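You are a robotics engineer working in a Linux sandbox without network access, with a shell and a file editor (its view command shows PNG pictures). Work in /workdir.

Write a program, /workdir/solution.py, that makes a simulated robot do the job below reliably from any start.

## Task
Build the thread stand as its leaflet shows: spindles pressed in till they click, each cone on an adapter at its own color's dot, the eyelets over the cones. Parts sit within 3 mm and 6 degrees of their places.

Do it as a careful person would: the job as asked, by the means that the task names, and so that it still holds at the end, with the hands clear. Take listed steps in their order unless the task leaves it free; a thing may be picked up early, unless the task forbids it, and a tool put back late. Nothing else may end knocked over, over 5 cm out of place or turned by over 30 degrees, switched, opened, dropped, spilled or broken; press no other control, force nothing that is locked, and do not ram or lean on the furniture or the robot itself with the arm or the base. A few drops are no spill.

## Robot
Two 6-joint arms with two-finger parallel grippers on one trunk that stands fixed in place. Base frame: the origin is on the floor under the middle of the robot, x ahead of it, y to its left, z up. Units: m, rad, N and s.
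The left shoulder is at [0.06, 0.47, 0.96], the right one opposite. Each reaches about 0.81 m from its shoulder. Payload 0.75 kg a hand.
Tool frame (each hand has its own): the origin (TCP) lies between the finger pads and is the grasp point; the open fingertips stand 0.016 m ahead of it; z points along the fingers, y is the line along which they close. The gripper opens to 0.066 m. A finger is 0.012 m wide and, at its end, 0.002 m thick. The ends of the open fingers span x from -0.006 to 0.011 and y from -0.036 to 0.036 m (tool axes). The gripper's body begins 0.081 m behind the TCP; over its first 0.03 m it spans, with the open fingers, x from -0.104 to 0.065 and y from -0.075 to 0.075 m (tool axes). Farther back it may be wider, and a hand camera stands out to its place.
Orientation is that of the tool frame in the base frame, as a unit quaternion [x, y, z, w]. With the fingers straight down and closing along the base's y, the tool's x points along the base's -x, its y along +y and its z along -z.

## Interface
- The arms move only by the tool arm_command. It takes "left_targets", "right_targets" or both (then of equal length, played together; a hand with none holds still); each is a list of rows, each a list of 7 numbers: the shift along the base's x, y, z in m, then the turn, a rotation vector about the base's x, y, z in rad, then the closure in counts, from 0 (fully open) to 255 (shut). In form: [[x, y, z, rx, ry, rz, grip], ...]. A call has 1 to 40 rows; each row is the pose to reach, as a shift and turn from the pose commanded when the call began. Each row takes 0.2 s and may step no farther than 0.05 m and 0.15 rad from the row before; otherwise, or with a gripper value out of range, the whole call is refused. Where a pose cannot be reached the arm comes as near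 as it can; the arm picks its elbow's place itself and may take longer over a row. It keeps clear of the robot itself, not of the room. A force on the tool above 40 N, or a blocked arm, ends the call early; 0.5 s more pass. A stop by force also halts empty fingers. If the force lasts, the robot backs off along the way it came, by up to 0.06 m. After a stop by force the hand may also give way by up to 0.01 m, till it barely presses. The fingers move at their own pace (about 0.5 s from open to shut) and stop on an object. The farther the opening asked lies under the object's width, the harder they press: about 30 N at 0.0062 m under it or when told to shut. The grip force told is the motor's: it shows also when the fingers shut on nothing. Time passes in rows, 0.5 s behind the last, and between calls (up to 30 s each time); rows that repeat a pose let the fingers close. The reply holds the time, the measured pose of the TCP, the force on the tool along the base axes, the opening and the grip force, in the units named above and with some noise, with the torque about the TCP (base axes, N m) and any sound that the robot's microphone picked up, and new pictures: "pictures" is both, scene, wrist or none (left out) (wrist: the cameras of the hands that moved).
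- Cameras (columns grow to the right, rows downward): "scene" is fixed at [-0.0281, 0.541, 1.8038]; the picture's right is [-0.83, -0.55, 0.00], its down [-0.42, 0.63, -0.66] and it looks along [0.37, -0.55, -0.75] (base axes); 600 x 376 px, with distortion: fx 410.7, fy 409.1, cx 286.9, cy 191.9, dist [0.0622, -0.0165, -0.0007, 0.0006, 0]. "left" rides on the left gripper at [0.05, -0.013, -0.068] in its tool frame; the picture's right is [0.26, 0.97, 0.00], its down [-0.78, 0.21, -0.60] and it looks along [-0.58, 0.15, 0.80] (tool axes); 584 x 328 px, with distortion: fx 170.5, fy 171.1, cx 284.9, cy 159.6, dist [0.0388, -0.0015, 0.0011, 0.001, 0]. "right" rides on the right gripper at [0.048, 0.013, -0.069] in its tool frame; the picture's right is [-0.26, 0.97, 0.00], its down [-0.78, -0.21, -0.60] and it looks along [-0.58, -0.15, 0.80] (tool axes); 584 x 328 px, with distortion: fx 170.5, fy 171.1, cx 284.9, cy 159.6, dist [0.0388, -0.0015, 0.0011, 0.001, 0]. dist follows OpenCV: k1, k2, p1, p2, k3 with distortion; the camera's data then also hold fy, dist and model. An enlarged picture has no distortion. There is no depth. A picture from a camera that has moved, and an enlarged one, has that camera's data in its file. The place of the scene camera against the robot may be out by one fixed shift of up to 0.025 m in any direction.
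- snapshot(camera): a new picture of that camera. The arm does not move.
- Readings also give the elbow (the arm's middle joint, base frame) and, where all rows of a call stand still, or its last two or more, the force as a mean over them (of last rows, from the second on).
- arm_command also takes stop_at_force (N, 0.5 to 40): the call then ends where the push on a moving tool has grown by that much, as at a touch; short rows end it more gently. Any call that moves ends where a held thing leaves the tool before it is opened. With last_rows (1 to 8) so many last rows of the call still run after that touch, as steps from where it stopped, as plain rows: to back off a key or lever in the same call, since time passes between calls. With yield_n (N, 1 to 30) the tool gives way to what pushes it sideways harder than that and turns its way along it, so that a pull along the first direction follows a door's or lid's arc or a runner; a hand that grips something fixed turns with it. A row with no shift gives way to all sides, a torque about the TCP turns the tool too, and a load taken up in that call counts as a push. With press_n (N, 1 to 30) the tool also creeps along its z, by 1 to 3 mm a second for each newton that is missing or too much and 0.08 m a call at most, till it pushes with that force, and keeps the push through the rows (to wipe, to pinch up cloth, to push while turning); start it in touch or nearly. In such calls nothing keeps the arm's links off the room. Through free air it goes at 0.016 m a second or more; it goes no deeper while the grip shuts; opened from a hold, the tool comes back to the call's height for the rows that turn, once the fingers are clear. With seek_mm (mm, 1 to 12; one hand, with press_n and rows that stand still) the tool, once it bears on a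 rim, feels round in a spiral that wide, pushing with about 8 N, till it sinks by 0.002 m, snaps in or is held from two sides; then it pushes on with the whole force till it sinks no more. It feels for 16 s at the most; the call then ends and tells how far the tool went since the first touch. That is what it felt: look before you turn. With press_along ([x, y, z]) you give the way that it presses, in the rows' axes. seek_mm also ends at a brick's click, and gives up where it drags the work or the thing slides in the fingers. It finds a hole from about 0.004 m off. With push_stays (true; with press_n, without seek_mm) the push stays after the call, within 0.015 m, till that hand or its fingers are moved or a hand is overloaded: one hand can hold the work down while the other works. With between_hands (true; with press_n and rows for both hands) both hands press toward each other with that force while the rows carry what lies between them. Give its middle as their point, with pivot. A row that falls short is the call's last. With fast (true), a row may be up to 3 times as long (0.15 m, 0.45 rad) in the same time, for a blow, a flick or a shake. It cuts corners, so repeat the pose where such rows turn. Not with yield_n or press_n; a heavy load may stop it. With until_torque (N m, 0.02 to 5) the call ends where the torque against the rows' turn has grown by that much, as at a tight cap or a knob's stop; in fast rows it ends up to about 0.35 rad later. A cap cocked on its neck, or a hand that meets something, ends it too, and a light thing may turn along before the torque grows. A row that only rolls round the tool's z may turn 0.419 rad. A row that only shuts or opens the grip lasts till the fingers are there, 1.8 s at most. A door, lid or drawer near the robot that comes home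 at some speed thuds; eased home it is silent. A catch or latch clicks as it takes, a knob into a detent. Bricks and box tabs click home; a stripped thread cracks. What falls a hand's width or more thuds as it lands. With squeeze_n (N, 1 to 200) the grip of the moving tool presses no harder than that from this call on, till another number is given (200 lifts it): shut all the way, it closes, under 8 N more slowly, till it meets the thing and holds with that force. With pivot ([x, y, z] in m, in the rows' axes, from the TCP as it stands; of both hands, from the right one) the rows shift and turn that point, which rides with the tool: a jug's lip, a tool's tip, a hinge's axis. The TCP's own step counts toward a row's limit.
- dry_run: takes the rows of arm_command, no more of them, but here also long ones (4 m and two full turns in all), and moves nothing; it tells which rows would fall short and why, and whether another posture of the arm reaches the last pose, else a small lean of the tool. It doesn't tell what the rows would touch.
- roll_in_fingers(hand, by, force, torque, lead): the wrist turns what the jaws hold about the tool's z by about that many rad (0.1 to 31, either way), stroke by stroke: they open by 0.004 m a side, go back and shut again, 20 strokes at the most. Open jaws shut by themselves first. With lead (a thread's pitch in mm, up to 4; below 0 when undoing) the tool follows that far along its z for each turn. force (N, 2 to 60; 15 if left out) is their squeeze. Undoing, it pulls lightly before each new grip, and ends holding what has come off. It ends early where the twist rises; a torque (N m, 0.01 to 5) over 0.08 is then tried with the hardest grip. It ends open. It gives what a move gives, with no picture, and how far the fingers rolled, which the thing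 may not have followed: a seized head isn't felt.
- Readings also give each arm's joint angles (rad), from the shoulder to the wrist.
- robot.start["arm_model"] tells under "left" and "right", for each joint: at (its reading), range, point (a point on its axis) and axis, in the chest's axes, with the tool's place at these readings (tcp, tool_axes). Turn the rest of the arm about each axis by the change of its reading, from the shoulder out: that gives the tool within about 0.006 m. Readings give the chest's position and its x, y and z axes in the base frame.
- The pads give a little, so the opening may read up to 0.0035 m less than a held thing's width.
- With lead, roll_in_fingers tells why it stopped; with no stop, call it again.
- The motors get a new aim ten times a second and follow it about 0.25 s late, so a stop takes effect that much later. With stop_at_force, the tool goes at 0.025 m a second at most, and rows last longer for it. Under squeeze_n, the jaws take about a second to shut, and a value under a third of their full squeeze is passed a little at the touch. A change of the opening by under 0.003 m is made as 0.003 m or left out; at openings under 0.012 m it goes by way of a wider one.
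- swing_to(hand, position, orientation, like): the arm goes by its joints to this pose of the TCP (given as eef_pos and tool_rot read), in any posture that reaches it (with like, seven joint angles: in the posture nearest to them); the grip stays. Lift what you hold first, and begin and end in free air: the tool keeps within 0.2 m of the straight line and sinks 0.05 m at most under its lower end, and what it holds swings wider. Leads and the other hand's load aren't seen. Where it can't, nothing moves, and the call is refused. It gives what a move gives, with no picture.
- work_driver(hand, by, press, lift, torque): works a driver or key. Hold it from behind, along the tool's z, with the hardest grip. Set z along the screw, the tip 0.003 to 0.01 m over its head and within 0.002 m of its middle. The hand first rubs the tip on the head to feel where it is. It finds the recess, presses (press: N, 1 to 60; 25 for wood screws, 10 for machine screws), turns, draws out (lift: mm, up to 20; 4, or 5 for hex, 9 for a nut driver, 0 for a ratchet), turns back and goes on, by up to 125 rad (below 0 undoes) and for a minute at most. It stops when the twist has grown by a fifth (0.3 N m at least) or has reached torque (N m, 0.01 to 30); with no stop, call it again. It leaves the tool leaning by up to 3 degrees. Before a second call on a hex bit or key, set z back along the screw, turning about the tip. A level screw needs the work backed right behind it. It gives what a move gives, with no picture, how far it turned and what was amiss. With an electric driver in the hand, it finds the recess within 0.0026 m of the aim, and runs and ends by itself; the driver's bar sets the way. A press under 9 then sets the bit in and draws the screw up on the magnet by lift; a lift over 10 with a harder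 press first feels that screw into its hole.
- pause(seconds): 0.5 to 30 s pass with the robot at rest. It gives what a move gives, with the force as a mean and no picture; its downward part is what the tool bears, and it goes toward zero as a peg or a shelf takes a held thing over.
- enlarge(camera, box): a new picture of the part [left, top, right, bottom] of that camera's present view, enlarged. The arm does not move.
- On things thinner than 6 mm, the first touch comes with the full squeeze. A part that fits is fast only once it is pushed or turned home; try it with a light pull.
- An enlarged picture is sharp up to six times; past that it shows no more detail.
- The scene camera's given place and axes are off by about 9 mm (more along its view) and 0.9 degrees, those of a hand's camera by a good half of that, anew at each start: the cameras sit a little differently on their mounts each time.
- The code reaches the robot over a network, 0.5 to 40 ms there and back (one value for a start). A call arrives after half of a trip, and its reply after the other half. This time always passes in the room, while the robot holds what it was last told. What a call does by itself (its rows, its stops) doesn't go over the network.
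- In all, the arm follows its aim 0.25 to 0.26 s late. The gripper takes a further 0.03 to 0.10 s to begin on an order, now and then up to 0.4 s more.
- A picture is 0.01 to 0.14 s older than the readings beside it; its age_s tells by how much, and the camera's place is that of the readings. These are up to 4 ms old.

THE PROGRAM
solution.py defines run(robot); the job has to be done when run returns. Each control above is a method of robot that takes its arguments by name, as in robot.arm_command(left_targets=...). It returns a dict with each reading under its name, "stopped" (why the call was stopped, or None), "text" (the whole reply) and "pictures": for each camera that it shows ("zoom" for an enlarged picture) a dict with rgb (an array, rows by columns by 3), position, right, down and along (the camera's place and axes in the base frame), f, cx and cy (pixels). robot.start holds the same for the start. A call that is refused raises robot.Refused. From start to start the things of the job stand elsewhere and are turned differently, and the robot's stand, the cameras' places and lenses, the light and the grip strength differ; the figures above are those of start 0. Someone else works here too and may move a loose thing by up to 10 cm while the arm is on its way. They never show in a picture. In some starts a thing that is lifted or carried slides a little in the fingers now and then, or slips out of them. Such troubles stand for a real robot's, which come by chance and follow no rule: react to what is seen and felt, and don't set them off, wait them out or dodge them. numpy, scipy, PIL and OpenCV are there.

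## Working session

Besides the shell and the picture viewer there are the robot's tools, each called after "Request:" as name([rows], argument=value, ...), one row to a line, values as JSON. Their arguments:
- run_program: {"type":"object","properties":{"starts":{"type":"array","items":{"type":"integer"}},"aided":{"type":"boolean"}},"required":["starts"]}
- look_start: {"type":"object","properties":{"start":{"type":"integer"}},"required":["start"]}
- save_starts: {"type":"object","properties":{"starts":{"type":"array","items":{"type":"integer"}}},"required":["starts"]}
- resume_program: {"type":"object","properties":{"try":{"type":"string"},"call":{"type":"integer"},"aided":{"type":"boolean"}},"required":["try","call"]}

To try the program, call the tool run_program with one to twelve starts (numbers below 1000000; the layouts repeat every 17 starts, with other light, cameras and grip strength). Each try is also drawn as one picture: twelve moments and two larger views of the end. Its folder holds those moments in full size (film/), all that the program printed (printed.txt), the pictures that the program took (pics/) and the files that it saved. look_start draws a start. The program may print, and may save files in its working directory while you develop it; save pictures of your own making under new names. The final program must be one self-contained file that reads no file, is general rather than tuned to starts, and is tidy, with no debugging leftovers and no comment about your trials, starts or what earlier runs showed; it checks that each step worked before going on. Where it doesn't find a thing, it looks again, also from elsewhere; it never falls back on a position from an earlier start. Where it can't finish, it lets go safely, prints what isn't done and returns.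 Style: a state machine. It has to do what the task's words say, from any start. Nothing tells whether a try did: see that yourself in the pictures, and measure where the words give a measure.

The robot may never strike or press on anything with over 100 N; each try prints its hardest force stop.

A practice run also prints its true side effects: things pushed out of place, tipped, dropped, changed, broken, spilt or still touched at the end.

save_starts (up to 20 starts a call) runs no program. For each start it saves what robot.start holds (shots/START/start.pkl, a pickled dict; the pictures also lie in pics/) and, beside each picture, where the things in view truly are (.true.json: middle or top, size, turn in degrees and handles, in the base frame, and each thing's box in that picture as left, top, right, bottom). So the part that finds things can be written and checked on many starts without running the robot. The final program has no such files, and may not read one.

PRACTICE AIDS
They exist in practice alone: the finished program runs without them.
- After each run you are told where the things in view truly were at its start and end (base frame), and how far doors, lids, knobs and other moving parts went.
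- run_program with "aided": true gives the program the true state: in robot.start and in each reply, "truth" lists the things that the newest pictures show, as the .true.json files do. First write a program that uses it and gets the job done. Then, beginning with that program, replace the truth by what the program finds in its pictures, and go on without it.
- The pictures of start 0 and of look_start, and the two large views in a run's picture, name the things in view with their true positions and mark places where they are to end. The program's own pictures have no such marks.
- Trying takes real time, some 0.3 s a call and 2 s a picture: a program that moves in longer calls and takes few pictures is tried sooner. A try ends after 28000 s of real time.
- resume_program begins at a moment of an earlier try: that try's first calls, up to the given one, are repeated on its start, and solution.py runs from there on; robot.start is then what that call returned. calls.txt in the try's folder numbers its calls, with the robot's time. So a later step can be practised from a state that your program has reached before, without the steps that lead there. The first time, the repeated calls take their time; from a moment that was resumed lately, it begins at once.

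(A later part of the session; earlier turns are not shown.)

```bash
cd /workdir/dev; cat plan.py
```

```text
from bench import *

# ---------------------------------------------------------------- planning grips and ways

DOWN = np.diag([-1.0, 1.0, -1.0])
PAD_MIDDLE = 0.003
STAND_OFF = 0.055
HOVER = 0.015
LIFT = 0.04
PASS_COST = 3.0
# The least room, and ample room, for the fingers, the rest of the hand, the forearm and a load.
AT_WORK = np.array([(1.2, 7), (5, 20), (10, 25), (1, 5)]) * MM
ON_THE_WAY = np.array([(2, 25), (4, 30), (8, 30), (2, 25)]) * MM

# Where each shape may be gripped: the point and the width (mm), the jaws' turn (degrees), and how bad a place it is.
HOLDS = {SPINDLE: [((0, 0, z), 11, 0 * EZ, cost) for z, cost in ((17, 0.2), (25, 0), (33, 0.15), (42, 0.5), (52, 0.9))]
         + [((-16, 0, 2), 4, 90 * EX, 1)],
         ADAPTER: [((0, 0, 16), 22.5, 0 * EZ, 0), ((0, 0, 7), 24, 0 * EZ, 1), ((0, 0, 21), 21.5, 0 * EZ, 0.6)],
         CONE: [((0, 0, 57), 34.5, 0 * EZ, 0), ((0, 0, 25), 40, 0 * EZ, 1)],
         MAST: [((0, 0, z), width, spin * EZ, cost) for width, spin in ((24, 0), (8, 90))
                for z, cost in ((50, 0.3), (80, 0), (100, 0), (122, 0.1))],
         BAR: [(point, width, (spin + half) * EZ, cost) for half in (0, 180) for point, width, spin, cost in
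               (((0, 0, 14), 32, 0, 0), ((0, 0, 10), 20, 90, 0.2), ((0, 66, 3), 10, 90, 4), ((0, -66, 3), 10, 90, 4))]}
Grip = namedtuple("Grip", "pose width opening cost")
Option = namedtuple("Option", "cost choice")
NO_OPTION = Option(np.inf, None)


def between(a, A, b, B, enough):
    """The room between two placed shapes, if it is less than enough."""
    T, room = inv(A) @ B, enough
    for shape, points in ((a, apply(T, b.cloud)), (b, apply(inv(T), a.vertices))):
        near = ((points > shape.bounds[0] - enough) & (points < shape.bounds[1] + enough)).all(1)
        if near.any():
            room = min(room, shape.distance(points[near]).min())
    return room


def hand(side, T, width):
    return [(fingers(round(width, 3)), T), (PALM[side], T)]


class Space:
    """The free room among some solids, over the table and short of the wall."""

    def __init__(self, solids, floor=-np.inf, wall=-np.inf):
        self.solids, self.floor, self.wall = solids, floor, wall
        self.middles = np.array([apply(T, shape.ball[0]) for shape, T in solids])
        self.radii = np.array([shape.ball[1] for shape, _ in solids])

    def room(self, shape, T, enough):
        _, y, z = apply(T, shape.vertices).min(0)
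        room = min(enough, z - self.floor, y - self.wall)
        apart = np.linalg.norm(self.middles - apply(T, shape.ball[0]), axis=1) - self.radii - shape.ball[1]
        for k in np.argsort(apart):
            if room > max(apart[k], 0):
                room = between(shape, T, *self.solids[k], room)
        return room

    def crowding(self, parts, margins=AT_WORK):
        """0 where all of an arm's parts have ample room, 1 or more where one has too little."""
        worst = 0.0
        for (shape, T), (least, ample) in zip(parts, margins):
            if worst < 1:
                worst = max(worst, (ample - self.room(shape, T, ample)) / (ample - least))
        return worst

    def cost(self, stages):
        """The cost of the most crowded of several stages of a move."""
        worst = 0.0
        for parts in stages:
            worst = max(worst, self.crowding(parts))
            if worst >= 1:
                return np.inf
        return 4 * worst ** 2


def space_for(bench, arm, *but):
    return Space(bench.obstacles(arm.load, *but) + bench.other(arm).body(), TABLE, bench.wall)


def nearest_arm(bench, T):
    return min(bench.arms, key=lambda arm: np.linalg.norm(SHOULDER[arm.side] - T[:3, 3]))


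def limb(side, q, width):
    """Fingers, hand and forearm at a posture."""
    points, _, tool = chain(side, q)
    return hand(side, tool, width) + [(LINK, along(points[3] - points[2], points[2]))]


def laden(arm, q):
    """Fingers, hand, forearm and load, if any, at a posture."""
    parts = limb(arm.side, q, arm.width)
    return parts + [(arm.load.kind.shape, parts[0][1] @ arm.load.local)] if arm.load else parts


def backing(side, T, width, distances=(0, 0.025, STAND_OFF)):
    """The stages of a hand that comes up to, or backs off from, the pose T."""
    return (limb(side, joints_for(side, T @ shift(z=-d)), width) for d in distances)


def ease(side, tools, lift=0.0):
    """The strain of working at these tool poses, backing off from them, and rising from them."""
    stages = [joints_for(side, T) for T in (tools, tools @ shift(z=-STAND_OFF), shift(z=lift) @ tools)]
    smooth = np.ptp(stages, axis=0).max(-1) < 1.2
    return np.where(smooth, np.mean([strain(q) for q in stages], axis=0), np.inf)


def cheapest(estimates, settle, limit=300, best=NO_OPTION):
    """The best option that settle(*index) gives, trying the indices in the order of their low estimates."""
    for k in np.argsort(estimates, axis=None, kind="stable")[:limit]:
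        if not estimates.flat[k] < best.cost - 0.15:
            break
        extra, choice = settle(*np.unravel_index(k, estimates.shape))
        if estimates.flat[k] + extra < best.cost:
            best = Option(estimates.flat[k] + extra, choice)
    return best


@lru_cache(maxsize=None)
def grips_on(shape, camera):
    """The tool poses in a shape's frame, leaning either way, in which the open hand has room round it."""
    grips, itself = [], Space([(shape, np.eye(4))])
    for point, width, spin, cost in HOLDS[shape]:
        for lean in np.arange(-165, 180, 15) * DEG:
            R = rot(spin * DEG) @ rot(-EY * lean) @ DOWN
            for depth, play, extra in ((4, 7, 0), (9, 7, 0.4), (9, 4, 1.2), (12, 5, 2.0)):
                T = pose(R, np.array(point) * MM) @ shift(-PAD_MIDDLE, 0, -depth * MM)
                opening = (width + 2 * play) * MM
                crowding = itself.crowding(hand("right", T, opening), AT_WORK * (1, 0.55))
                if crowding < 1:
                    unseen = 2.5 * blur(camera, shape, T, width * MM) / MM
                    grips.append(Grip(T, width * MM, opening, cost + extra + 2 * crowding ** 2 + unseen))
    return grips


def blur(camera, shape, T, width):
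    """How unsure the hand's camera leaves the sideways place of the foot of a shape that is gripped at T."""
    camera.view.pose = T @ camera.told_mount
    line = outline(camera.view, shape, np.eye(4), [(fingers(width), T)])
    J = leverage(camera.view, line, np.zeros(3))
    doubt = np.linalg.inv(J.T @ (J * line.weights[:, None]) + np.linalg.inv(spread(2 * MM, 4 * DEG)))
    return np.sqrt(doubt[0, 0] + doubt[1, 1])


class Plan:
    """How one part gets from where it is into the hand that can put it on its seat."""

    # What handing over from each grip costs beyond the best case; it is much the same for any seat.
    pass_costs = {}

    def __init__(self, bench, part, seat, lead):
        self.bench, self.part, self.lead = bench, part, lead
        self.fitter = nearest_arm(bench, seat)
        self.seats, self.grips = seat @ part.kind.twins, grips_on(part.kind.shape, self.fitter.camera)
        self.poses = part.kind.twins @ np.array([grip.pose for grip in self.grips])[:, None]
        self.costs = np.array([[grip.cost] for grip in self.grips])
        self.seat_estimates = self.seat_ease(seat @ self.poses).min(1, keepdims=True)
        self.least = (self.seat_estimates + self.costs).min()
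        self.space = Space(bench.obstacles(part), TABLE, bench.wall)
        self.seat_cost = lru_cache(None)(lambda k: self.seating(self.grips[k]).cost - self.seat_estimates[k, 0])

    def seat_ease(self, tools):
        return ease(self.fitter.side, tools, self.lead + HOVER) + 1.5 * (1 + tools[..., 2, 2])

    def seating(self, grip):
        """The best way round to seat the part in this grip: its pose on the seat."""
        side, tools = self.fitter.side, self.seats @ grip.pose

        def settle(k):
            lifted = [limb(side, joints_for(side, shift(z=z) @ tools[k]), grip.width)
                      for z in (self.lead / 2, self.lead + HOVER)]
            return self.space.cost([*backing(side, tools[k], grip.opening), *lifted]), self.seats[k]
        return cheapest(self.seat_ease(tools), settle)

    def picking(self, best):
        """The part, an arm and a grip to pick it up with, if that beats the best option so far."""
        tools, arms = self.part.pose @ self.poses, self.bench.arms
        estimates = np.array([ease(arm.side, tools, LIFT) + self.costs + self.onward_estimates(arm) for arm in arms])

        def settle(a, k, j):
            arm, grip = arms[a], self.grips[k]._replace(pose=self.poses[k, j])
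            lifted = limb(arm.side, joints_for(arm.side, shift(z=LIFT) @ tools[k, j]), grip.width)
            cost = self.space.cost([*backing(arm.side, tools[k, j], grip.opening), lifted])
            if np.isfinite(cost):
                cost += self.onward_cost(arm, k) - self.onward_estimates(arm)[k, 0]
            return cost, (self.part, arm, grip)
        return cheapest(estimates, settle, 6000, best)

    def onward_estimates(self, arm):
        """Low estimates of what is still to do once the arm holds the part, for each grip."""
        if arm is self.fitter:
            return np.minimum(self.seat_estimates, 2 * PASS_COST + self.least + 2)
        return np.full_like(self.costs, PASS_COST + self.least)

    def onward_cost(self, arm, k):
        if arm is self.fitter:
            direct = self.seat_estimates[k, 0] + self.seat_cost(k) if np.isfinite(self.seat_estimates[k, 0]) else np.inf
            return min(direct, 2 * PASS_COST + self.least + 6)
        key = arm, self.part.kind, k
        if key not in self.pass_costs:
            self.pass_costs[key] = max(self.taking(arm, self.grips[k], self.hands_cost).cost - self.least, 0)
        return PASS_COST + self.least + self.pass_costs[key]

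    def hands_cost(self, giver, held, grip):
        """How much the two hands crowd each other while one comes up and the other leaves."""
        cost, pairs = 0.0, ((giver, held, self.bench.other(giver), grip), (self.bench.other(giver), grip, giver, held))
        for holder, hold, mover, move in pairs:
            if np.isfinite(cost):
                space = Space(hand(holder.side, hold.pose, hold.width))
                cost += space.cost(hand(mover.side, move.pose @ shift(z=-d), move.opening) for d in (0, 0.03))
        return Option(cost, grip)

    def taking(self, giver, held, judge):
        """The best grip for the other hand to take the part over with."""
        taker = self.bench.other(giver)
        apart = np.linalg.norm(self.poses[..., :3, 3] - held.pose[:3, 3], axis=-1)
        facing = self.poses[..., :3, 2] @ held.pose[:3, 2]
        estimates = self.costs + self.onward_estimates(taker) + np.maximum(facing + 0.3, 0)
        estimates = np.where((facing < 0.35) & (apart > 0.016), estimates, np.inf)

        def settle(k, j):
            cost, choice = judge(giver, held, self.grips[k]._replace(pose=self.poses[k, j]))
            if np.isfinite(cost) and (taker is self.fitter or judge != self.hands_cost):
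                cost += self.onward_cost(taker, k) - self.onward_estimates(taker)[k, 0]
            return cost, choice
        return cheapest(estimates, settle, 400)

    def passing(self, giver, held):
        """The part's pose where the hands meet, and the other hand's grip."""
        rng, taker = np.random.default_rng(0), self.bench.other(giver)
        meetings = np.tile(np.eye(4), (12000, 1, 1))
        meetings[:, :3, :3] = Rotation.random(len(meetings), rng).as_matrix()
        low = np.array([max(self.bench.front + 0.04, 0.36), -0.12, TABLE + 0.14])
        meetings[:, :3, 3] = low + rng.random((len(meetings), 3)) * (0.07, 0.24, 0.16)
        meetings = meetings @ inv(shift(*self.part.kind.shape.ball[0]))
        giving = ease(giver.side, meetings @ held.pose) + 4 * (meetings[:, 2, 3] - low[2])
        best = np.argsort(giving)[:1500]
        meetings, giving = meetings[best], giving[best]

        def judge(giver, held, grip):
            cost = self.hands_cost(giver, held, grip).cost
            if not np.isfinite(cost):
                return NO_OPTION

            def settle(k):
                stages = [*backing(giver.side, meetings[k] @ held.pose, held.opening, (0, STAND_OFF)),
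                          *backing(taker.side, meetings[k] @ grip.pose, grip.opening, (0, STAND_OFF))]
                worst = max(self.space.crowding(parts, ON_THE_WAY * 1.5) for parts in stages)
                return 4 * worst ** 2 if worst < 1 else np.inf, (meetings[k], grip)
            meeting = cheapest(giving + ease(taker.side, meetings @ grip.pose), settle, 25)
            return Option(cost + meeting.cost - giving[0], meeting.choice)
        return self.taking(giver, held, judge)


def free_place(bench, arm):
    """A pose in which the arm can lay its load on the table, well clear of everything."""
    rng, kind, space = np.random.default_rng(0), arm.load.kind, space_for(bench, arm)
    spots = rng.uniform((bench.front + 0.07, bench.wall + 0.15, 0, -np.pi), (bench.front + 0.3, 0.45, 0, np.pi), (8000, 4))
    places = np.array([flat(*spot) for spot in spots]) @ kind.resting(kind.tilts[0]) @ rng.choice(kind.twins, len(spots))
    tools, beside = places @ inv(arm.load.local), Space(space.solids)

    def settle(k):
        room = beside.room(kind.shape, places[k], 0.06)
        if room < 0.015 or apply(places[k], kind.shape.vertices)[:, 0].min() < bench.front + 0.03:
            return NO_OPTION
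        return space.cost(backing(arm.side, tools[k], arm.grip.opening)) + 40 * (0.06 - room), places[k]
    return cheapest(ease(arm.side, tools, LIFT) + 1.5 * (1 + tools[:, 2, 2]), settle, 1500).choice


def tucked(waist):
    return np.array([waist, -0.62, 1.75, 0.0, 1.85, 0.0])


def lookout(space, arm, point):
    """An easy posture from which the hand's camera looks down on a point, past the open fingers."""
    facing = np.arctan2(*(point - SHOULDER[arm.side])[1::-1])
    eye, gaze = arm.camera.local[:3, 3], unit((-0.3, 0, 1))
    views = [(pose(rot(EZ * facing * share) @ rot(-EY * lean * DEG) @ DOWN, point) @ shift(*-(eye + gaze * distance)),
              (lean / 40) ** 2 + 8 * (distance - 0.27))
             for share in (0.3, 0.65, 1) for lean in range(-30, 50, 10) for distance in (0.27, 0.33, 0.39)]
    postures = joints_for(arm.side, np.array([T for T, _ in views]))

    def settle(k):
        crowding = space.crowding(limb(arm.side, postures[k], arm.width), ON_THE_WAY * 2)
        return 4 * crowding ** 2 if crowding < 1 else np.inf, postures[k]
    return cheapest(strain(postures) + [cost for _, cost in views], settle).choice


def route(space, arm, goal):
    """The postures to pass through on the best way to the goal, or None where every way is blocked."""
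    def exits(q):
        T = tool_at(arm.side, q)
        near = [joints_for(arm.side, shift(z=up) @ T @ shift(z=-back))
                for back, up in ((0, 0.05), (0.05, 0), (0, 0.11), (0.05, 0.09))]
        near = [[q]] + [[q, p] for p in near if np.isfinite(strain(p)) and np.abs(p - q).max() < 1]
        return near + [way + [tucked(q[0])] for way in near]

    @lru_cache(maxsize=None)
    def leg_cost(a, b):
        count, total = int(sweep(a, b) / 0.02) + 1, 0.0
        for q in np.linspace(a, b, count + 1)[1:]:
            crowding = space.crowding(laden(arm, q), ON_THE_WAY)
            if crowding > tightest:
                return np.inf
            total += crowding ** 2 * sweep(a, b) / count
        return total

    def settle(k):
        cost = 0.0
        for a, b in zip(ways[k], ways[k][1:]):
            cost += 60 * leg_cost(tuple(a), tuple(b)) if np.isfinite(cost) else 0
        return cost, ways[k]

    tightest = max(1.0, *(space.crowding(laden(arm, q), ON_THE_WAY) + 0.02 for q in (arm.posture, goal)))
    ways = [out + back[::-1] for out in exits(arm.posture) for back in exits(goal)]
    lengths = np.array([sum(sweep(a, b) + 0.03 for a, b in zip(way, way[1:])) for way in ways])
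    return cheapest(lengths, settle).choice


def sweep(a, b):
    """Roughly how far the hand travels between two postures."""
    return np.linalg.norm(np.subtract(a, b) * (0.5, 0.5, 0.4, 0.22, 0.22, 0.12))
```

```bash
cd /workdir/dev; cat job.py
```

```text
from plan import *
from enum import Enum, auto

# ---------------------------------------------------------------- the job

MOST_SETBACKS = 9
MOST_PECKS = 8
SEAT_TOLERANCE = np.array([2.5 * MM, 5 * DEG])
LOOKOUTS = {"left": (0.25, 0.05), "right": (-0.48, -0.3, -0.14)}


class State(Enum):
    CALIBRATE = auto()
    SURVEY = auto()
    NEXT_STEP = auto()
    PICK = auto()
    HAND_OVER = auto()
    LINE_UP = auto()
    PRESS_HOME = auto()
    CHECK_SEAT = auto()
    RECOVER = auto()
    SET_DOWN = auto()
    FINISH = auto()
    END = auto()


class Setback(Exception):
    """A move did not do what it was meant to."""


@dataclass(eq=False)
class Step:
    """One part to fit: on which earlier step's part, where on it, how far it slides on, and with what pushes (N)."""
    name: str
    host: "Step"
    seat: np.ndarray
    lead: float
    pushes: tuple
    part: Thing = None

    @property
    def clicks(self):
        return self.name == "spindle"


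def leaflet_steps(colours):
    spindles = [Step("spindle", None, shift(*hole), PEG, (10, 15, 20, 24, 28, 31)) for hole in HOLES]
    adapters = [Step("adapter", spindle, shift(z=FLANGE), SPINDLE_TOP - FLANGE, (4, 8, 12)) for spindle in spindles]
    cones = [Step(colour + " cone", spindle, shift(z=FLANGE), SPINDLE_TOP - FLANGE, (4, 8))
             for colour, spindle in zip(colours, spindles)]
    mast = Step("mast", None, shift(*SOCKET_MOUTH) @ shift(z=-0.02), 0.02, (6, 12, 18, 24))
    bar = Step("bar", mast, shift(z=MAST_SHOULDER), MAST_TOP - MAST_SHOULDER, (5, 10, 16, 22))
    return spindles + adapters + cones + [mast, bar]


class Builder:
    """The state machine; each state is the method of that name, and returns the next state."""

    def __init__(self, robot):
        self.bench, self.state, self.setbacks = Bench(robot), State.CALIBRATE, 0
        self.steps, self.step, self.part, self.twist = [], None, None, np.eye(4)

    def advance(self):
        try:
            self.state = getattr(self, self.state.name.lower())()
        except Setback as setback:
            print(f"{self.state.name.lower()}: {setback}")
            self.setbacks += 1
            self.state = State.RECOVER if self.setbacks < MOST_SETBACKS + 4 else State.END

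    # ---- states

    def calibrate(self):
        for arm in self.bench.arms:
            self.bench.calibrate_hand(arm)
            arm.travel([arm.posture, self.rest_posture(arm)])
        return State.SURVEY

    def survey(self):
        bench = self.bench
        for camera, picture in self.views():
            bench.study(camera, picture)
            if bench.one("base") and not self.steps:
                colours = bench.dot_colours(camera, picture)
                self.steps = leaflet_steps(colours) if colours else []
        if not (bench.one("base") and self.steps):
            raise Setback("the base and its dots are not to be seen")
        return self.onward()

    def next_step(self):
        self.step = next((step for step in self.steps if not step.part), None)
        self.part, self.setbacks = None, 0
        return State.PICK if self.step else State.FINISH

    def pick(self):
        option = NO_OPTION
        for part in self.bench.loose(self.step.name):
            option = self.plan(part).picking(option)
        if not option.choice:
            raise Setback(f"no {self.step.name} is within sight and reach")
        self.part, arm, grip = option.choice
        self.park(self.bench.other(arm))
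        self.take_hold(arm, grip)
        self.glide(arm, shift(z=LIFT) @ arm.pose)
        self.check_hold(arm)
        return self.onward()

    def hand_over(self):
        giver, taker = self.holder, self.bench.other(self.holder)
        option = self.plan(self.part).passing(giver, giver.grip)
        if not option.choice:
            raise Setback(f"the {self.step.name} cannot be handed over")
        meeting, grip = option.choice
        self.park(taker)
        self.go(giver, meeting @ giver.grip.pose)
        self.check_hold(giver)
        self.take_hold(taker, grip)
        self.let_go(giver)
        self.park(giver)
        self.check_hold(taker)
        return self.onward()

    def line_up(self):
        """Bring the part over its seat, and dab it down from just above until it goes on."""
        bench, arm, lead = self.bench, self.holder, self.step.lead
        self.twist = inv(self.target) @ self.plan(self.part).seating(arm.grip).choice
        self.go(arm, self.tool_over_seat(lead + HOVER))
        self.check_hold(arm)
        bench.review(arm.camera, arm.camera.take(), [bench.one("base")])
        if not bench.one("base"):
            raise Setback("the base is not where it was")
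        self.sight(bench.overview)
        self.sight(arm.camera)
        arm.clicked = False
        for _ in range(MOST_PECKS):
            for leeway in (0.7 * MM, 0.9 * MM, 1.2 * MM):
                self.glide(arm, self.tool_over_seat(lead + 3.5 * MM), 0.004)
                self.sight(arm.camera)
                if np.linalg.norm(self.mouth_miss) < leeway:
                    break
            self.glide(arm, self.tool_over_seat(lead - 7 * MM), 0.003, free=False)
            if arm.clicked or self.sight(arm.camera) and self.height < lead - 2.5 * MM:
                return State.PRESS_HOME
            arm.relax()
            self.glide(arm, shift(z=8 * MM) @ arm.pose, 0.004)
        raise Setback(f"the {self.step.name} does not go on")

    def press_home(self):
        arm, step = self.fitter, self.step
        if not arm.load:
            self.take_hold(arm, arm.grip)
            self.check_hold(arm)
        self.glide(arm, self.tool_over_seat(0.0), 0.006, free=False)
        for force in step.pushes:
            if arm.clicked or not arm.push(joints_for(arm.side, self.tool_over_seat(max(self.height, 0))),
                                           self.target[:3, 3], -EZ * force):
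                break
            if not step.clicks and self.sight(arm.camera) and self.height < MM:
                break
        arm.relax()
        self.leave_on_seat()
        self.let_go(arm)
        return State.CHECK_SEAT

    def check_seat(self):
        bench, arm, part, step = self.bench, self.fitter, self.part, self.step
        if not (self.sight(arm.camera) or self.sight(bench.overview)
                or self.look_from_above(arm, part.middle) and self.sight(arm.camera)):
            self.give_up_for_lost()
            raise Setback(f"the {step.name} is not on its seat")
        miss = np.linalg.norm(gap(part.local, step.seat @ self.twist).reshape(2, 3), axis=1)
        if (miss > SEAT_TOLERANCE).any() or step.clicks and not arm.clicked and self.height > 0.6 * MM:
            raise Setback(f"the {step.name} is not home")
        step.part = part
        return State.NEXT_STEP

    def recover(self):
        bench = self.bench
        if self.holder and self.holder.width < EMPTY:
            self.holder.load = None
            if bench.one("base") and np.linalg.norm(self.mouth_miss) < 8 * MM:
                self.leave_on_seat()
                self.come_clear(self.fitter)
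                return State.CHECK_SEAT
            self.give_up_for_lost()
        for arm in sorted(bench.arms, key=lambda arm: arm is self.holder):
            self.come_clear(arm)
        if self.setbacks >= MOST_SETBACKS:
            return State.SET_DOWN if self.holder else State.FINISH
        if self.holder:
            bench.study(bench.overview, bench.panorama())
            fit_to_go_on = self.setbacks % 2 and bench.one("base") and self.sight_load(self.holder)
            return self.onward() if fit_to_go_on else State.SET_DOWN
        return State.SURVEY if self.setbacks > 1 or not self.step or bench.mislaid() else self.onward()

    def set_down(self):
        arm, part = self.holder, self.part
        self.park(self.bench.other(arm))
        place = free_place(self.bench, arm)
        if place is None:
            raise Setback(f"there is no room to lay the {part.kind.name} down")
        self.go(arm, shift(z=LIFT) @ place @ inv(part.local))
        self.sight_load(arm)
        self.glide(arm, shift(z=-MM) @ place @ inv(part.local), 0.006, free=False)
        part.put(place, part.kind.doubt(place, 5 * MM))
        self.let_go(arm)
        return State.SURVEY if self.setbacks < MOST_SETBACKS else State.FINISH

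    def finish(self):
        for arm in self.bench.arms:
            self.park(arm)
        return State.END

    # ---- where the part is, and where it is to go

    @property
    def holder(self):
        return next((arm for arm in self.bench.arms if arm.load), None)

    @property
    def host(self):
        return self.step.host.part if self.step.host else self.bench.one("base")

    @property
    def target(self):
        return self.host.pose @ self.step.seat

    @property
    def fitter(self):
        return nearest_arm(self.bench, self.target)

    @property
    def height(self):
        return (inv(self.target) @ self.part.pose)[2, 3]

    @property
    def mouth_miss(self):
        """How far sideways the end that goes on first is off its line."""
        tip = EZ * -PEG if self.step.clicks else np.zeros(3)
        return apply(inv(self.target) @ self.part.pose, tip)[:2]

    def tool_over_seat(self, height):
        return self.target @ self.twist @ shift(z=height) @ inv(self.part.local)

    def plan(self, part):
        return Plan(self.bench, part, self.target, self.step.lead)

    def onward(self):
        """The state that takes the job on from where the part is now."""
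        if not self.step:
            return State.NEXT_STEP
        if not (self.part and self.part.parent):
            return State.PICK
        if not self.holder:
            return State.PRESS_HOME
        seatable = self.holder is self.fitter and self.plan(self.part).seating(self.holder.grip).choice is not None
        return State.LINE_UP if seatable else State.HAND_OVER

    def leave_on_seat(self):
        """Once it is let go, the part stays as high as it is or slides down."""
        half = np.clip(self.height, 0, self.step.lead) / 2
        doubt = spread((0.4 * MM, 0.4 * MM, half + 2 * MM), 2 * DEG)
        self.part.put(self.step.seat @ self.twist @ shift(z=half), doubt, self.host)
        self.bench.one("base").loosen(spread((0.5 * MM, 0.5 * MM, 0), (0, 0, 0.3 * DEG)))

    def give_up_for_lost(self):
        place = self.part.kind.settled(self.part.pose, TABLE)
        self.part.put(place, self.part.kind.doubt(place, 8 * MM))
        self.bench.miss(self.part)

    # ---- moves

    def go(self, arm, goal):
        """Travel to a tool pose or a posture, round whatever is in the way."""
        goal = joints_for(arm.side, goal) if goal.ndim == 2 else goal
        way = route(space_for(self.bench, arm), arm, goal) if np.isfinite(strain(goal)) else None
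        if way is None:
            raise Setback(f"there is no free way for the {arm.side} hand")
        if not arm.travel(way):
            raise Setback(f"the {arm.side} hand was stopped on its way")

    def glide(self, arm, goal, step=0.012, free=True):
        if not arm.glide(goal, step, free):
            raise Setback(f"the {arm.side} hand was stopped")

    def rest_posture(self, arm):
        """The tucked posture that hides least of the table from the fixed camera."""
        table = np.array([(x, y, TABLE) for x in np.arange(0.3, 0.7, 0.04) for y in np.arange(-0.68, 0.42, 0.04)])
        postures = [tucked(waist) for waist in ((0.9, 0.6, 1.2, 1.5) if arm.side == "left" else (0.0, 0.3, 0.6))]
        eye = self.bench.overview.pose[:3, 3]
        return min(postures, key=lambda q: hidden_by(arm.body(q), eye, table, 0.02).sum())

    def park(self, arm):
        rest = self.rest_posture(arm)
        if sweep(arm.posture, rest) > 0.05:
            self.go(arm, rest)

    def come_clear(self, arm):
        """Lift the load off whatever it is close to, or draw the empty hand back from it."""
        if not arm.load and arm.closure == SHUT and arm.width > EMPTY:
            arm.open_to(arm.width + 0.012)
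        for _ in range(4):
            goal = shift(z=0.025) @ arm.pose if arm.load else arm.pose @ shift(z=-0.025)
            crowded = space_for(self.bench, arm).crowding(laden(arm, arm.posture), ON_THE_WAY) > 0.5
            if crowded and np.isfinite(strain(joints_for(arm.side, goal))):
                arm.glide(goal, free=False)

    def take_hold(self, arm, grip):
        bench, part, camera = self.bench, self.part, arm.camera
        self.go(arm, part.pose @ grip.pose @ shift(z=-STAND_OFF))
        arm.open_to(grip.opening)
        picture = camera.take()
        bench.review(camera, picture, [thing for thing in bench.things if thing is not part and thing.kind.roughness < MM])
        if not bench.track(camera, picture, part, [] if part.parent else [part.kind.doubt(part.pose, 6 * MM)]):
            if not part.parent:
                bench.miss(part)
                bench.look_for(camera, picture, bench.mislaid())
            raise Setback(f"the {part.kind.name} is not where it was")
        bench.look_for(camera, picture, bench.mislaid())
        space = space_for(bench, arm, part)
        if any(space.crowding(parts, AT_WORK * (0, 1)) >= 1 for parts in backing(arm.side, part.pose @ grip.pose, grip.opening)):
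            raise Setback(f"there is no room to grip the {part.kind.name}")
        self.glide(arm, part.pose @ grip.pose @ shift(z=-0.024))
        if not bench.measure(camera, camera.take(part.corners), part):
            raise Setback(f"the {part.kind.name} is not where it was")
        for _ in range(3):
            self.glide(arm, part.pose @ grip.pose, 0.006)
            if np.linalg.norm(gap(arm.pose, part.pose @ grip.pose)[:3]) < 2 * MM:
                break
        held = inv(arm.pose) @ part.pose
        arm.open_to(0)
        if not max(grip.width - 4.5 * MM, EMPTY) < arm.width < grip.width + 2 * MM:
            raise Setback(f"the fingers closed to {arm.width / MM:.1f} mm")
        held[:3, 3] -= EY * apply(held @ grip.pose, (PAD_MIDDLE, 0, 0.006))[1]
        part.put(held, spread(0, 0), arm)
        arm.load, arm.grip = part, grip
        part.loosen(arm.slip_doubt())

    def let_go(self, arm):
        arm.load = None
        arm.open_to(arm.grip.opening)
        self.glide(arm, arm.pose @ shift(z=-STAND_OFF))

    # ---- looks

    def views(self):
        """Pictures of the whole table from the fixed camera, then of its parts from the hands; elsewhere each time."""
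        bench = self.bench
        for arm in bench.arms:
            self.park(arm)
        yield bench.overview, bench.panorama()
        stray = rot(EZ * 2.4 * self.setbacks) @ EX * 0.06 * bool(self.setbacks)
        for arm in bench.arms:
            arm.open_to(OPEN)
            for y in LOOKOUTS[arm.side]:
                point = np.array([bench.front + 0.15, y, TABLE]) + stray
                if self.look_from_above(arm, point):
                    yield arm.camera, arm.camera.take(box_corners(point - (0.14, 0.17, 0), point + (0.14, 0.17, 0)))
            self.park(arm)

    def look_from_above(self, arm, point):
        posture = lookout(space_for(self.bench, arm), arm, point)
        if posture is not None:
            self.go(arm, posture)
        return posture is not None

    def sight_load(self, arm):
        """Measure how the load sits between the fingers."""
        part, camera, slip = arm.load, arm.camera, arm.slip_doubt()
        found = (self.bench.track(camera, camera.take(part.corners), part, [4 * slip])
                 or self.bench.track(camera, camera.take(), part, [16 * slip, 64 * slip]))
        arm.grip = arm.grip._replace(pose=inv(part.local))
        return found

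    def check_hold(self, arm):
        if arm.width < EMPTY or not self.sight_load(arm):
            raise Setback(f"the {self.part.kind.name} is not in the hand as it was")

    def sight(self, camera):
        """Measure the part and what it goes on in one picture; tells whether the part was seen."""
        bench, mouth = self.bench, apply(self.target, EZ * self.step.lead)
        picture = camera.take(np.r_[self.part.corners, box_corners(mouth - (0.04, 0.05, 0), mouth + (0.04, 0.05, 0))])
        for thing in dict.fromkeys((bench.one("base"), self.host)):
            if bench.in_view(camera, picture, thing) > 0.1:
                bench.measure(camera, picture, thing)
        slips = [4 * self.holder.slip_doubt()] if self.holder and camera.arm else []
        return bench.in_view(camera, picture, self.part) > 0.1 and bench.track(camera, picture, self.part, slips)


def run(robot):
    builder = Builder(robot)
    while builder.state is not State.END:
        builder.advance()
    undone = [step.name for step in builder.steps if not step.part] if builder.steps else ["everything"]
    print("not fitted: " + ", ".join(undone) if undone else "the thread stand is built")
```

```bash
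cd /workdir/dev; cat harness.py s2.py s3.py ov.py paper.py
```

```text
"""dev only: logging, state pickles, overlays"""
import os; os.environ['OMP_NUM_THREADS']=os.environ['OPENBLAS_NUM_THREADS']='1'
import resource,sys,time,pickle,glob,re,traceback
import job,shapes,kinds,belief,arm as armmod,bench as benchmod,plan
from job import *
from dbg import draw,label,mmdeg,sheet
cv2.setNumThreads(1)
np.set_printoptions(precision=2,suppress=True,linewidth=200)
SH={k:v for k,v in vars(shapes).items() if isinstance(v,Shape)}
LOG=None
def log(*a):
    if LOG: print(*a,file=LOG,flush=True)
class Rec:
    def __init__(s,r,n=0): s.r=r; s.start=r.start; s.n=n; s.truth=[]; s.Refused=getattr(r,'Refused',Exception); s.last=None; s.moves=[]
    def __getattr__(s,name):
        f=getattr(s.r,name)
        def call(**k):
            s.n+=1; r=f(**k); s.last=r
            if r.get('truth'): s.truth=r['truth']
            if name=='arm_command':
                side='left' if 'left_targets' in k else 'right'; rows=k[side+'_targets']
                s.moves.append((s.n,side,np.array(rows),r[side+'_joint angles'],r[side+'_eef_pos'],r[side+'_tool_rot'],r['stopped'],'press_n' in k,r['t'])); pickle.dump((s.moves,{a:b for a,b in s.start.items() if a!='pictures'}),open('moves.pkl','wb'))
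                ex={a:b for a,b in k.items() if a not in('left_targets','right_targets','pictures')}
                snd=[l for l in r['text'].split('\n') if not re.match(r'((t|left_\w+( \w+)?|right_\w+( \w+)?|chest \w+|truth|stops so far):|\w+ joints allow|stopped in row)',l) and l.strip()]
                log(f"#{s.n} {side[0]} {len(rows)} rows g{rows[-1][6]} {ex or ''} F{np.array(r[side+'_force'])} w{r[side+'_grip_width']*1e3:.1f} {r['stopped'] or ''} {' | '.join(snd)[:500]}")
            return r
        return call
class Pk(pickle.Pickler):
    def persistent_id(s,o):
        if isinstance(o,Rec): return 'robot'
        if isinstance(o,Shape): return 'shape:'+next((k for k,v in SH.items() if v is o),'THIMBLE')
        if isinstance(o,Kind): return 'kind:'+o.name
class Un(pickle.Unpickler):
    def persistent_load(s,p):
        if p=='robot': return s.robot
        a,b=p.split(':'); return SH[b] if a=='shape' else KINDS.get(b)
def load(fn,robot=None):
    u=Un(open(fn,'rb')); u.robot=robot; return u.load()
def save(b,fn): Pk(open(fn,'wb')).dump(b)
def desc(g):
    pt=apply(g.pose,(PAD_MIDDLE,0,.006))
    return f"h{pt[2]*1e3:.0f} w{g.width*1e3:.0f}/{g.opening*1e3:.0f} l{np.sign(-g.pose[2,0]+1e-9)*angle(g.pose[:3,2],-EZ)/DEG:.0f} c{g.cost:.1f}"
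REC=None; PIC={}
def flush():
    if PIC.get('im') is not None: cv2.imwrite(f"ov/{PIC['n']:03d}.jpg",label(PIC['im'],f"{PIC['n']} "+' '.join(PIC['txt'])),[1,88])
    PIC.clear()
def install():
    M0=Camera.measure; G0=Arm.glide; T0=Arm.travel
    def measure(s,picture,thing,blockers,seen=None):
        T=inv(s.pose)@thing.pose; f=M0(s,picture,thing,blockers,seen)
        if PIC.get('p') is not picture: flush(); PIC.update(p=picture,n=REC.n,im=None,txt=[])
        d=gap(inv(s.pose)@thing.pose,T); picture.pose=s.pose
        PIC['im']=draw(picture,[thing.solid],blockers=blockers,im=PIC['im'],col=(255,0,255) if f else (0,0,255)); PIC['txt'].append(thing.kind.name[:4]+(f'{f.share:.2f}' if f else 'X'))
        log(f"   #{REC.n} {s.name} {'new ' if seen is not None else ''}{thing.kind.name} "+(f"sh{f.share:.2f} cov{f.cover:.2f} sup{f.support:.0f} d{mmdeg(d)}" if f else 'FAILED'))
        return f
    def glide(s,T,*a,**k):
        r=G0(s,T,*a,**k); log(f'      glide miss {mmdeg(gap(s.pose,T))}'); return r
    def travel(s,way):
        r=T0(s,way); log(f'      travel {len(way)-1} legs miss {mmdeg(gap(s.pose,tool_at(s.side,way[-1])))} q{s.joints} off{s.offset/DEG} st{s.stickiness}'); return r
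    S0=Builder.sight; P0=Arm.push; H0=Builder.take_hold
    def sight(s,camera):
        r=S0(s,camera); log(f'      sight {camera.name} h{s.height/MM:.1f} miss{s.mouth_miss/MM} tilt{mmdeg(gap(s.part.pose,s.target@s.twist))[3:]}'); return r
    def push(s,q,point,force):
        z=s.pose[2,3]; r=P0(s,q,point,force); log(f'      push {-force[2]} sank {(z-s.pose[2,3])/MM:.1f} click {s.clicked}'); return r
    def take_hold(s,arm,g):
        log(f'      GRIP {arm.side} {desc(g)} at {s.part.middle} tilt {angle(s.part.pose[:3,2],EZ)/DEG:.0f}'); return H0(s,arm,g)
    Builder.sight=sight; Arm.push=push; Builder.take_hold=take_hold
    job.print=lambda *a:(print(f'#{REC.n}',*a),log('!!',*a))
    Camera.measure=measure; Arm.glide=glide; Arm.travel=travel
def run(robot,resume=None,until=lambda b:False,tweak=None):
    global LOG,REC
    LOG=open('log.txt','w'); os.makedirs('ov',exist_ok=True); os.makedirs('st',exist_ok=True); install()
    REC=Rec(robot,resume[1] if resume else 0); t0=time.time()
    b=load(sorted(glob.glob(f'/workdir/runs/{resume[0]}/st/{resume[1]:04d}_*'))[0],REC) if resume else Builder(REC)
    if tweak: tweak(b)
    try:
        while b.state is not State.END and not until(b):
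            k=sum(1 for s in b.steps if s.part)
            log(f"== call {REC.n} {b.state.name} {b.step.name if b.step else ''} done {k} wall {time.time()-t0:.0f} cpu {time.process_time():.0f}")
            save(b,f'st/{REC.n:04d}_{b.state.name}.pkl'); b.advance()
    except Exception: traceback.print_exc(file=sys.stdout)
    flush(); save(b,f'st/{REC.n:04d}_zend.pkl'); pickle.dump(REC.truth,open('truth.pkl','wb'))
    print(f'done {sum(1 for s in b.steps if s.part)} calls {REC.n} wall {time.time()-t0:.0f} cpu {time.process_time():.0f} rss {resource.getrusage(0).ru_maxrss//1024}')
"""survey results against the truth"""
from harness import *
import harness
NAMES={'thread stand base':'base','cone adapter':'adapter','flat mast':'mast','thread guide bar':'bar','cone spindle':'spindle','spindle rack':'rack','flower vase':'vase','thread stand leaflet':'leaflet','pin dish':'dish','spool of red thread':'spool','thimble':'thimble'}
def rundir(L): return glob.glob(f'/workdir/runs/02[23]_start{119+L}')[0]
def truth_of(L):
    th={}
    for n,d,tr in pickle.load(open(rundir(L)+'/shots.pkl','rb')):
        for t in tr: th[(t['name'],tuple(np.round(t['centre'],2)))]=t
    for t in pickle.load(open(f'../data/{L}.pkl','rb'))['truth']: th.setdefault((t['name'],tuple(np.round(t['centre'],2))),t)
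    out=[]
    for t in th.values():
        if not any(o['name']==t['name'] and np.linalg.norm(np.subtract(o['centre'],t['centre']))<.012 for o in out): out.append(t)
    return out
def compare(b,truth):
    tr=[(NAMES.get(t['name'],t['name'].replace(' thread','')),t) for t in truth]; tr=[t for t in tr if t[0] in KINDS]
    ref=[t for n,t in tr if n=='base'][0]; base=b.one('base')
    off=np.array(ref['centre'][:2])-base.middle[:2] if base else 0
    out=[];used=set();worst=(0,'')
    for n,t in tr:
        c=[(np.linalg.norm(x.middle[:2]+off-t['centre'][:2]),i,x) for i,x in enumerate(b.things) if x.kind.name==n and x.present]
        if not c or min(c)[0]>.025: out.append('MISS '+n+str(t['centre'][:2])); continue
        d,i,x=min(c); used.add(i); tilt=angle(x.pose[:3,2],EZ)/DEG
        if abs(tilt-t['tilt'])>6: out.append(f"TILT {n} {tilt:.0f}/{t['tilt']}")
        if not x.kind.round and abs(wrap(x.kind.symmetry*(yaw_of(x.pose)-(t['yaw']+90)*DEG)))>5*DEG: out.append(f"YAW {n} {yaw_of(x.pose)/DEG:.0f}/{t['yaw']+90}")
        if n not in('leaflet','spindle'): worst=max(worst,(d,n))
    for i,x in enumerate(b.things):
        if i not in used and (sum(n==x.kind.name for n,_ in tr)>=x.kind.count): out.append(f'{"FALSE" if x.present else "ghost"} {x.kind.name} {x.middle[:2]} q{x.quality:.2f}')
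    for n,k in KINDS.items():
        if len(b.all(n))<k.count and not any(o.startswith('MISS '+n) for o in out): out.append('short '+n)
    return f'off {np.round(off*1e3)} worst {worst[0]*1e3:.0f} {worst[1]} '+'; '.join(out)
if __name__=='__main__':
  for L in range(17):
    b=load(glob.glob(rundir(L)+'/st/*zend*')[0])
    print(L,''.join(s.name[0] for s in b.steps[8:12]),f'front {b.bench.front:.2f} wall {b.bench.wall:.2f}',compare(b.bench,truth_of(L)))
"""offline replay of the recorded surveys: s3.py [layouts]"""
from s2 import *
import bench as BM
class Fake:
    def __init__(s,st): s.start=st
WHY=os.environ.get('WHY','').split(',')
def explain(self,camera,picture,kind,blob,known,*a):
    if kind.name in WHY:
        bl=self.blockers(camera); G=self.guesses(picture,kind,blob,known)
        print(camera.name,kind.name,'blob',blob.sum(),np.argwhere(blob).mean(0)[::-1],'guesses',len(G))
        for T in G:
            f=fit(picture,kind.shape,kind.paint,T,kind.doubt(T,0.002+0.06*kind.shape.ball[1]+2*kind.roughness)+camera.level_doubt(T[:3,3]),bl,2)
            print(f'   {T[:2,3]*1e3} yaw {yaw_of(T)/DEG:.0f} room {self.has_room(picture,kind,T,bl)} spill {spill(picture,kind,T):.2f} -> {f.pose[:2,3]*1e3} yaw {yaw_of(f.pose)/DEG:.0f} tilt {angle(f.pose[:3,2],EZ)/DEG:.0f} sh {f.share:.2f} cov {f.cover:.2f} sup {f.support:.0f} spill {spill(picture,kind,f.pose):.2f}')
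    return E0(self,camera,picture,kind,blob,known,*a)
E0=Bench.explain; Bench.explain=explain
def show(b,cam,p):
    p.pose=cam.pose; im=None
    for t in b.things: im=draw(p,[t.solid],blockers=b.blockers(cam,t),im=im,col=(255,0,255) if t.present else (0,0,255))
    return im if im is not None else p.rgb[...,::-1].copy()
def one(L,verbose=False):
    shots=pickle.load(open(rundir(L)+'/shots.pkl','rb')); moves,st=pickle.load(open(rundir(L)+'/moves.pkl','rb'))
    b0=load(glob.glob(rundir(L)+'/st/0000*')[0]).bench
    B=load(glob.glob(rundir(L)+'/st/0000*')[0]); b=B.bench; it=iter(shots); t0=time.time()
    Camera.shoot=lambda s,points=None: next(it)[1]
    if verbose:
        M0=Camera.measure
        def measure(s,picture,thing,blockers,seen=None):
            T=inv(s.pose)@thing.pose; f=M0(s,picture,thing,blockers,seen); d=gap(inv(s.pose)@thing.pose,T)
            if not WHY[0] or thing.kind.name in WHY: print(f"   {s.name} {'new ' if seen is not None else ''}{thing.kind.name} {thing.middle[:2]} "+(f"sh{f.share:.2f} cov{f.cover:.2f} sup{f.support:.0f} d{mmdeg(d)}" if f else 'FAILED'))
            return f
        Camera.measure=measure
    for a in b.arms: b.calibrate_hand(a); a.joints=B.rest_posture(a); a.loosen(np.diag(OFFSET_DRIFT**2))
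    p=b.panorama(); b.study(b.overview,p); ims=[label(show(b,b.overview,p),f'L{L}')]; cols=[b.one('base') and b.dot_colours(b.overview,p)]
    for n,d,_ in it:
        a=b.arms[n=='right']; b.other(a).joints=B.rest_posture(b.other(a)); a.loosen(np.diag(OFFSET_DRIFT**2)*.6)
        p=a.camera.develop(d); b.study(a.camera,p); ims.append(show(b,a.camera,p)); cols.append(b.one('base') and b.dot_colours(a.camera,p))
    for a in b.arms: a.joints=B.rest_posture(a)
    B.steps=leaflet_steps(next(c for c in cols if c)); save(B,f'../data/sv{L}.pkl')
    print(L,f'{time.time()-t0:.0f}s',sum(bool(c) for c in cols),compare(b,truth_of(L)),flush=True)
    if verbose: print([f'{t.kind.name} {t.quality:.2f}' for t in b.things]); cv2.imwrite('../v/b.png',ims[0]); sheet(ims[1:],3)
if __name__=='__main__':
    from multiprocessing import Pool
    Ls=[int(a) for a in sys.argv[1:]] or range(17)
    with Pool(2) as P: P.starmap(one,[(L,len(Ls)<2) for L in Ls],1)
"""ov.py RUN COLS SCALE n n n... (or a-b) -> v/a.png"""
import sys,glob,cv2
from dbg import sheet
run=sorted(glob.glob(f'/workdir/runs/{sys.argv[1]}*'))[0]; fs=[]
for a in sys.argv[4:]:
    lo,hi=(a.split('-')*2)[:2]
    fs+=[f for f in sorted(glob.glob(run+'/ov/*.jpg')) if int(lo)<=int(f.split('/')[-1][:-4])<=int(hi)]
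ims=[cv2.imread(f) for f in fs]; ims=[cv2.resize(i,None,fx=600/i.shape[1],fy=600/i.shape[1],interpolation=cv2.INTER_AREA) if i.shape[1]>600 and len(ims)>2 else i for i in ims]
sheet(ims,int(sys.argv[2]),scale=float(sys.argv[3]))
"""dry planning of the whole job on recorded surveys"""
import s1; from s1 import *
from plan import *
import plan
def surveyed(L):
    D=pickle.load(open(f'../data/{L}.pkl','rb')); b=Bench(Fake(D))
    grid=np.array([(x,y,TABLE+.02) for x in np.arange(.3,.65,.03) for y in np.arange(-.68,.4,.03)])
    for a in b.arms:
        sg=1 if a.side=='left' else -1
        C=[np.array([w*sg,-.62,1.75,0,1.85,0]) for w in ((.3,.6,.9) if sg>0 else (0,-.3,-.6,-.9,-1.2))]
        a.joints=C[int(np.argmin([hidden_by(a.body(q),b.overview.pose[:3,3],grid).sum() for q in C]))]
    c=b.overview; p=c.develop(D['log'][4][3]); b.find_table(p)
    b.study(c,c.develop(mosaic(D['log'][4][3],[D['log'][i][3] for i in (11,8,5,14,17)],REGION)))
    return D,b
def cached(L):
    fn=f'../data/sv{L}.pkl'
    if not os.path.exists(fn):
        D,b=surveyed(L); pickle.dump(([(t.kind.name,t.pose) for t in b.things],b.front,b.wall,D['start']),open(fn,'wb'))
    th,fr,wall,st=pickle.load(open(fn,'rb')); b=Bench(Fake({'start':st})); b.front,b.wall=fr,wall
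    b.things=[Thing(b.belief,KINDS[n],T,spread(0,0)) for n,T in th]
    for a,w in zip(b.arms,(1.1,0)): a.joints=tucked(w)
    return b
def desc(g,kind):
    z=g.pose[:3,2]; pt=apply(g.pose,(PAD_MIDDLE,0,.006))
    return f"h{pt[2]*1e3:.0f} w{g.width*1e3:.0f} l{np.sign(-g.pose[2,0]+1e-9)*angle(z,-EZ)/DEG:.0f} c{g.cost:.1f}"
def go(b,arm,T,log):
    t=time.time(); q=joints_for(arm.side,T) if T.shape==(4,4) else T; r=route(space_for(b,arm),arm,q); arm.joints=q
    log.append(f"r{len(r)-1 if r else 'FAIL'}"+(f'({time.time()-t:.0f}s)' if time.time()-t>2 else ''))
def paper(L):
    b=cached(L); base=b.one('base').pose; out=[f'== L{L}']
    jobs=[('spindle',shift(*h),PEG) for h in HOLES]+[('adapter',shift(*h)@shift(z=FLANGE),.06) for h in HOLES]+[(c+' cone',shift(*h)@shift(z=FLANGE),.06) for c,h in zip(COLOURS,HOLES)]+[('mast',shift(.0342,0,.018),.02),('bar',shift(.0342,0,.158),.018)]
    done=[]
    for name,S,lead in jobs:
        c=[t for t in b.all(name) if t not in done]
        if not c:
            t=Thing(b.belief,KINDS[name],base@S,spread(0,0)); b.things.append(t); done.append(t); out.append(f'{name}: unseen'); continue
        t0=time.time(); P=[Plan(b,t,base@S,lead) for t in c]; O=[p.picking(b.arms,.04) for p in P]; k=int(np.argmin([o.cost for o in O])); p,o,t=P[k],O[k],c[k]; log=[f'{name} tilt{angle(t.pose[:3,2],EZ)/DEG:.0f} {o.cost:.1f} {time.time()-t0:.0f}s']
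        if o.choice:
            arm,g=o.choice; log.append(arm.side[0]+' '+desc(g,t.kind)); arm.width=g.opening; go(b,arm,t.pose@g.pose@shift(z=-STAND_OFF),log)
            arm.joints=joints_for(arm.side,shift(z=.04)@t.pose@g.pose); arm.width=g.width; arm.load=t; t.put(inv(g.pose),spread(0,0),arm)
            for n in range(3):
                s=p.seating(g) if arm is p.fitter else NO_OPTION
                if s.choice is not None: break
                t0=time.time(); o=p.passing(arm,g)
                if not o.choice: log.append('PASS FAIL'); break
                M,g2=o.choice; tk=b.other(arm); log.append(f'| pass {o.cost:.1f} {time.time()-t0:.0f}s z{M[2,3]-TABLE:.2f} {desc(g2,t.kind)}'); go(b,arm,M@g.pose,log); tk.width=g2.opening; go(b,tk,M@g2.pose@shift(z=-STAND_OFF),log)
                tk.joints=joints_for(tk.side,M@g2.pose); tk.width=g2.width; arm.load=None; tk.load=t; t.put(inv(g2.pose),spread(0,0),tk); arm.joints=joints_for(arm.side,arm.pose@shift(z=-STAND_OFF)); go(b,arm,tucked(1.1 if arm.side=='left' else 0),log); arm,g=tk,g2
            if s.choice is not None:
                log.append(f'| seat {s.cost:.1f} q{np.round(joints_for(arm.side,s.choice@g.pose),1)}'.replace('  ',' ')); go(b,arm,shift(z=lead+HOVER)@s.choice@g.pose,log); arm.joints=joints_for(arm.side,s.choice@g.pose@shift(z=-STAND_OFF))
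            arm.load=None
        else: log.append('PICK FAIL')
        t.put(base@S,spread(0,0)); done.append(t); out.append(' '.join(log))
    print('\n'.join(out),flush=True)
if __name__=='__main__':
    from multiprocessing import Pool
    with Pool(2) as P: P.map(paper,[int(a) for a in sys.argv[1:]] or range(17),1)
```

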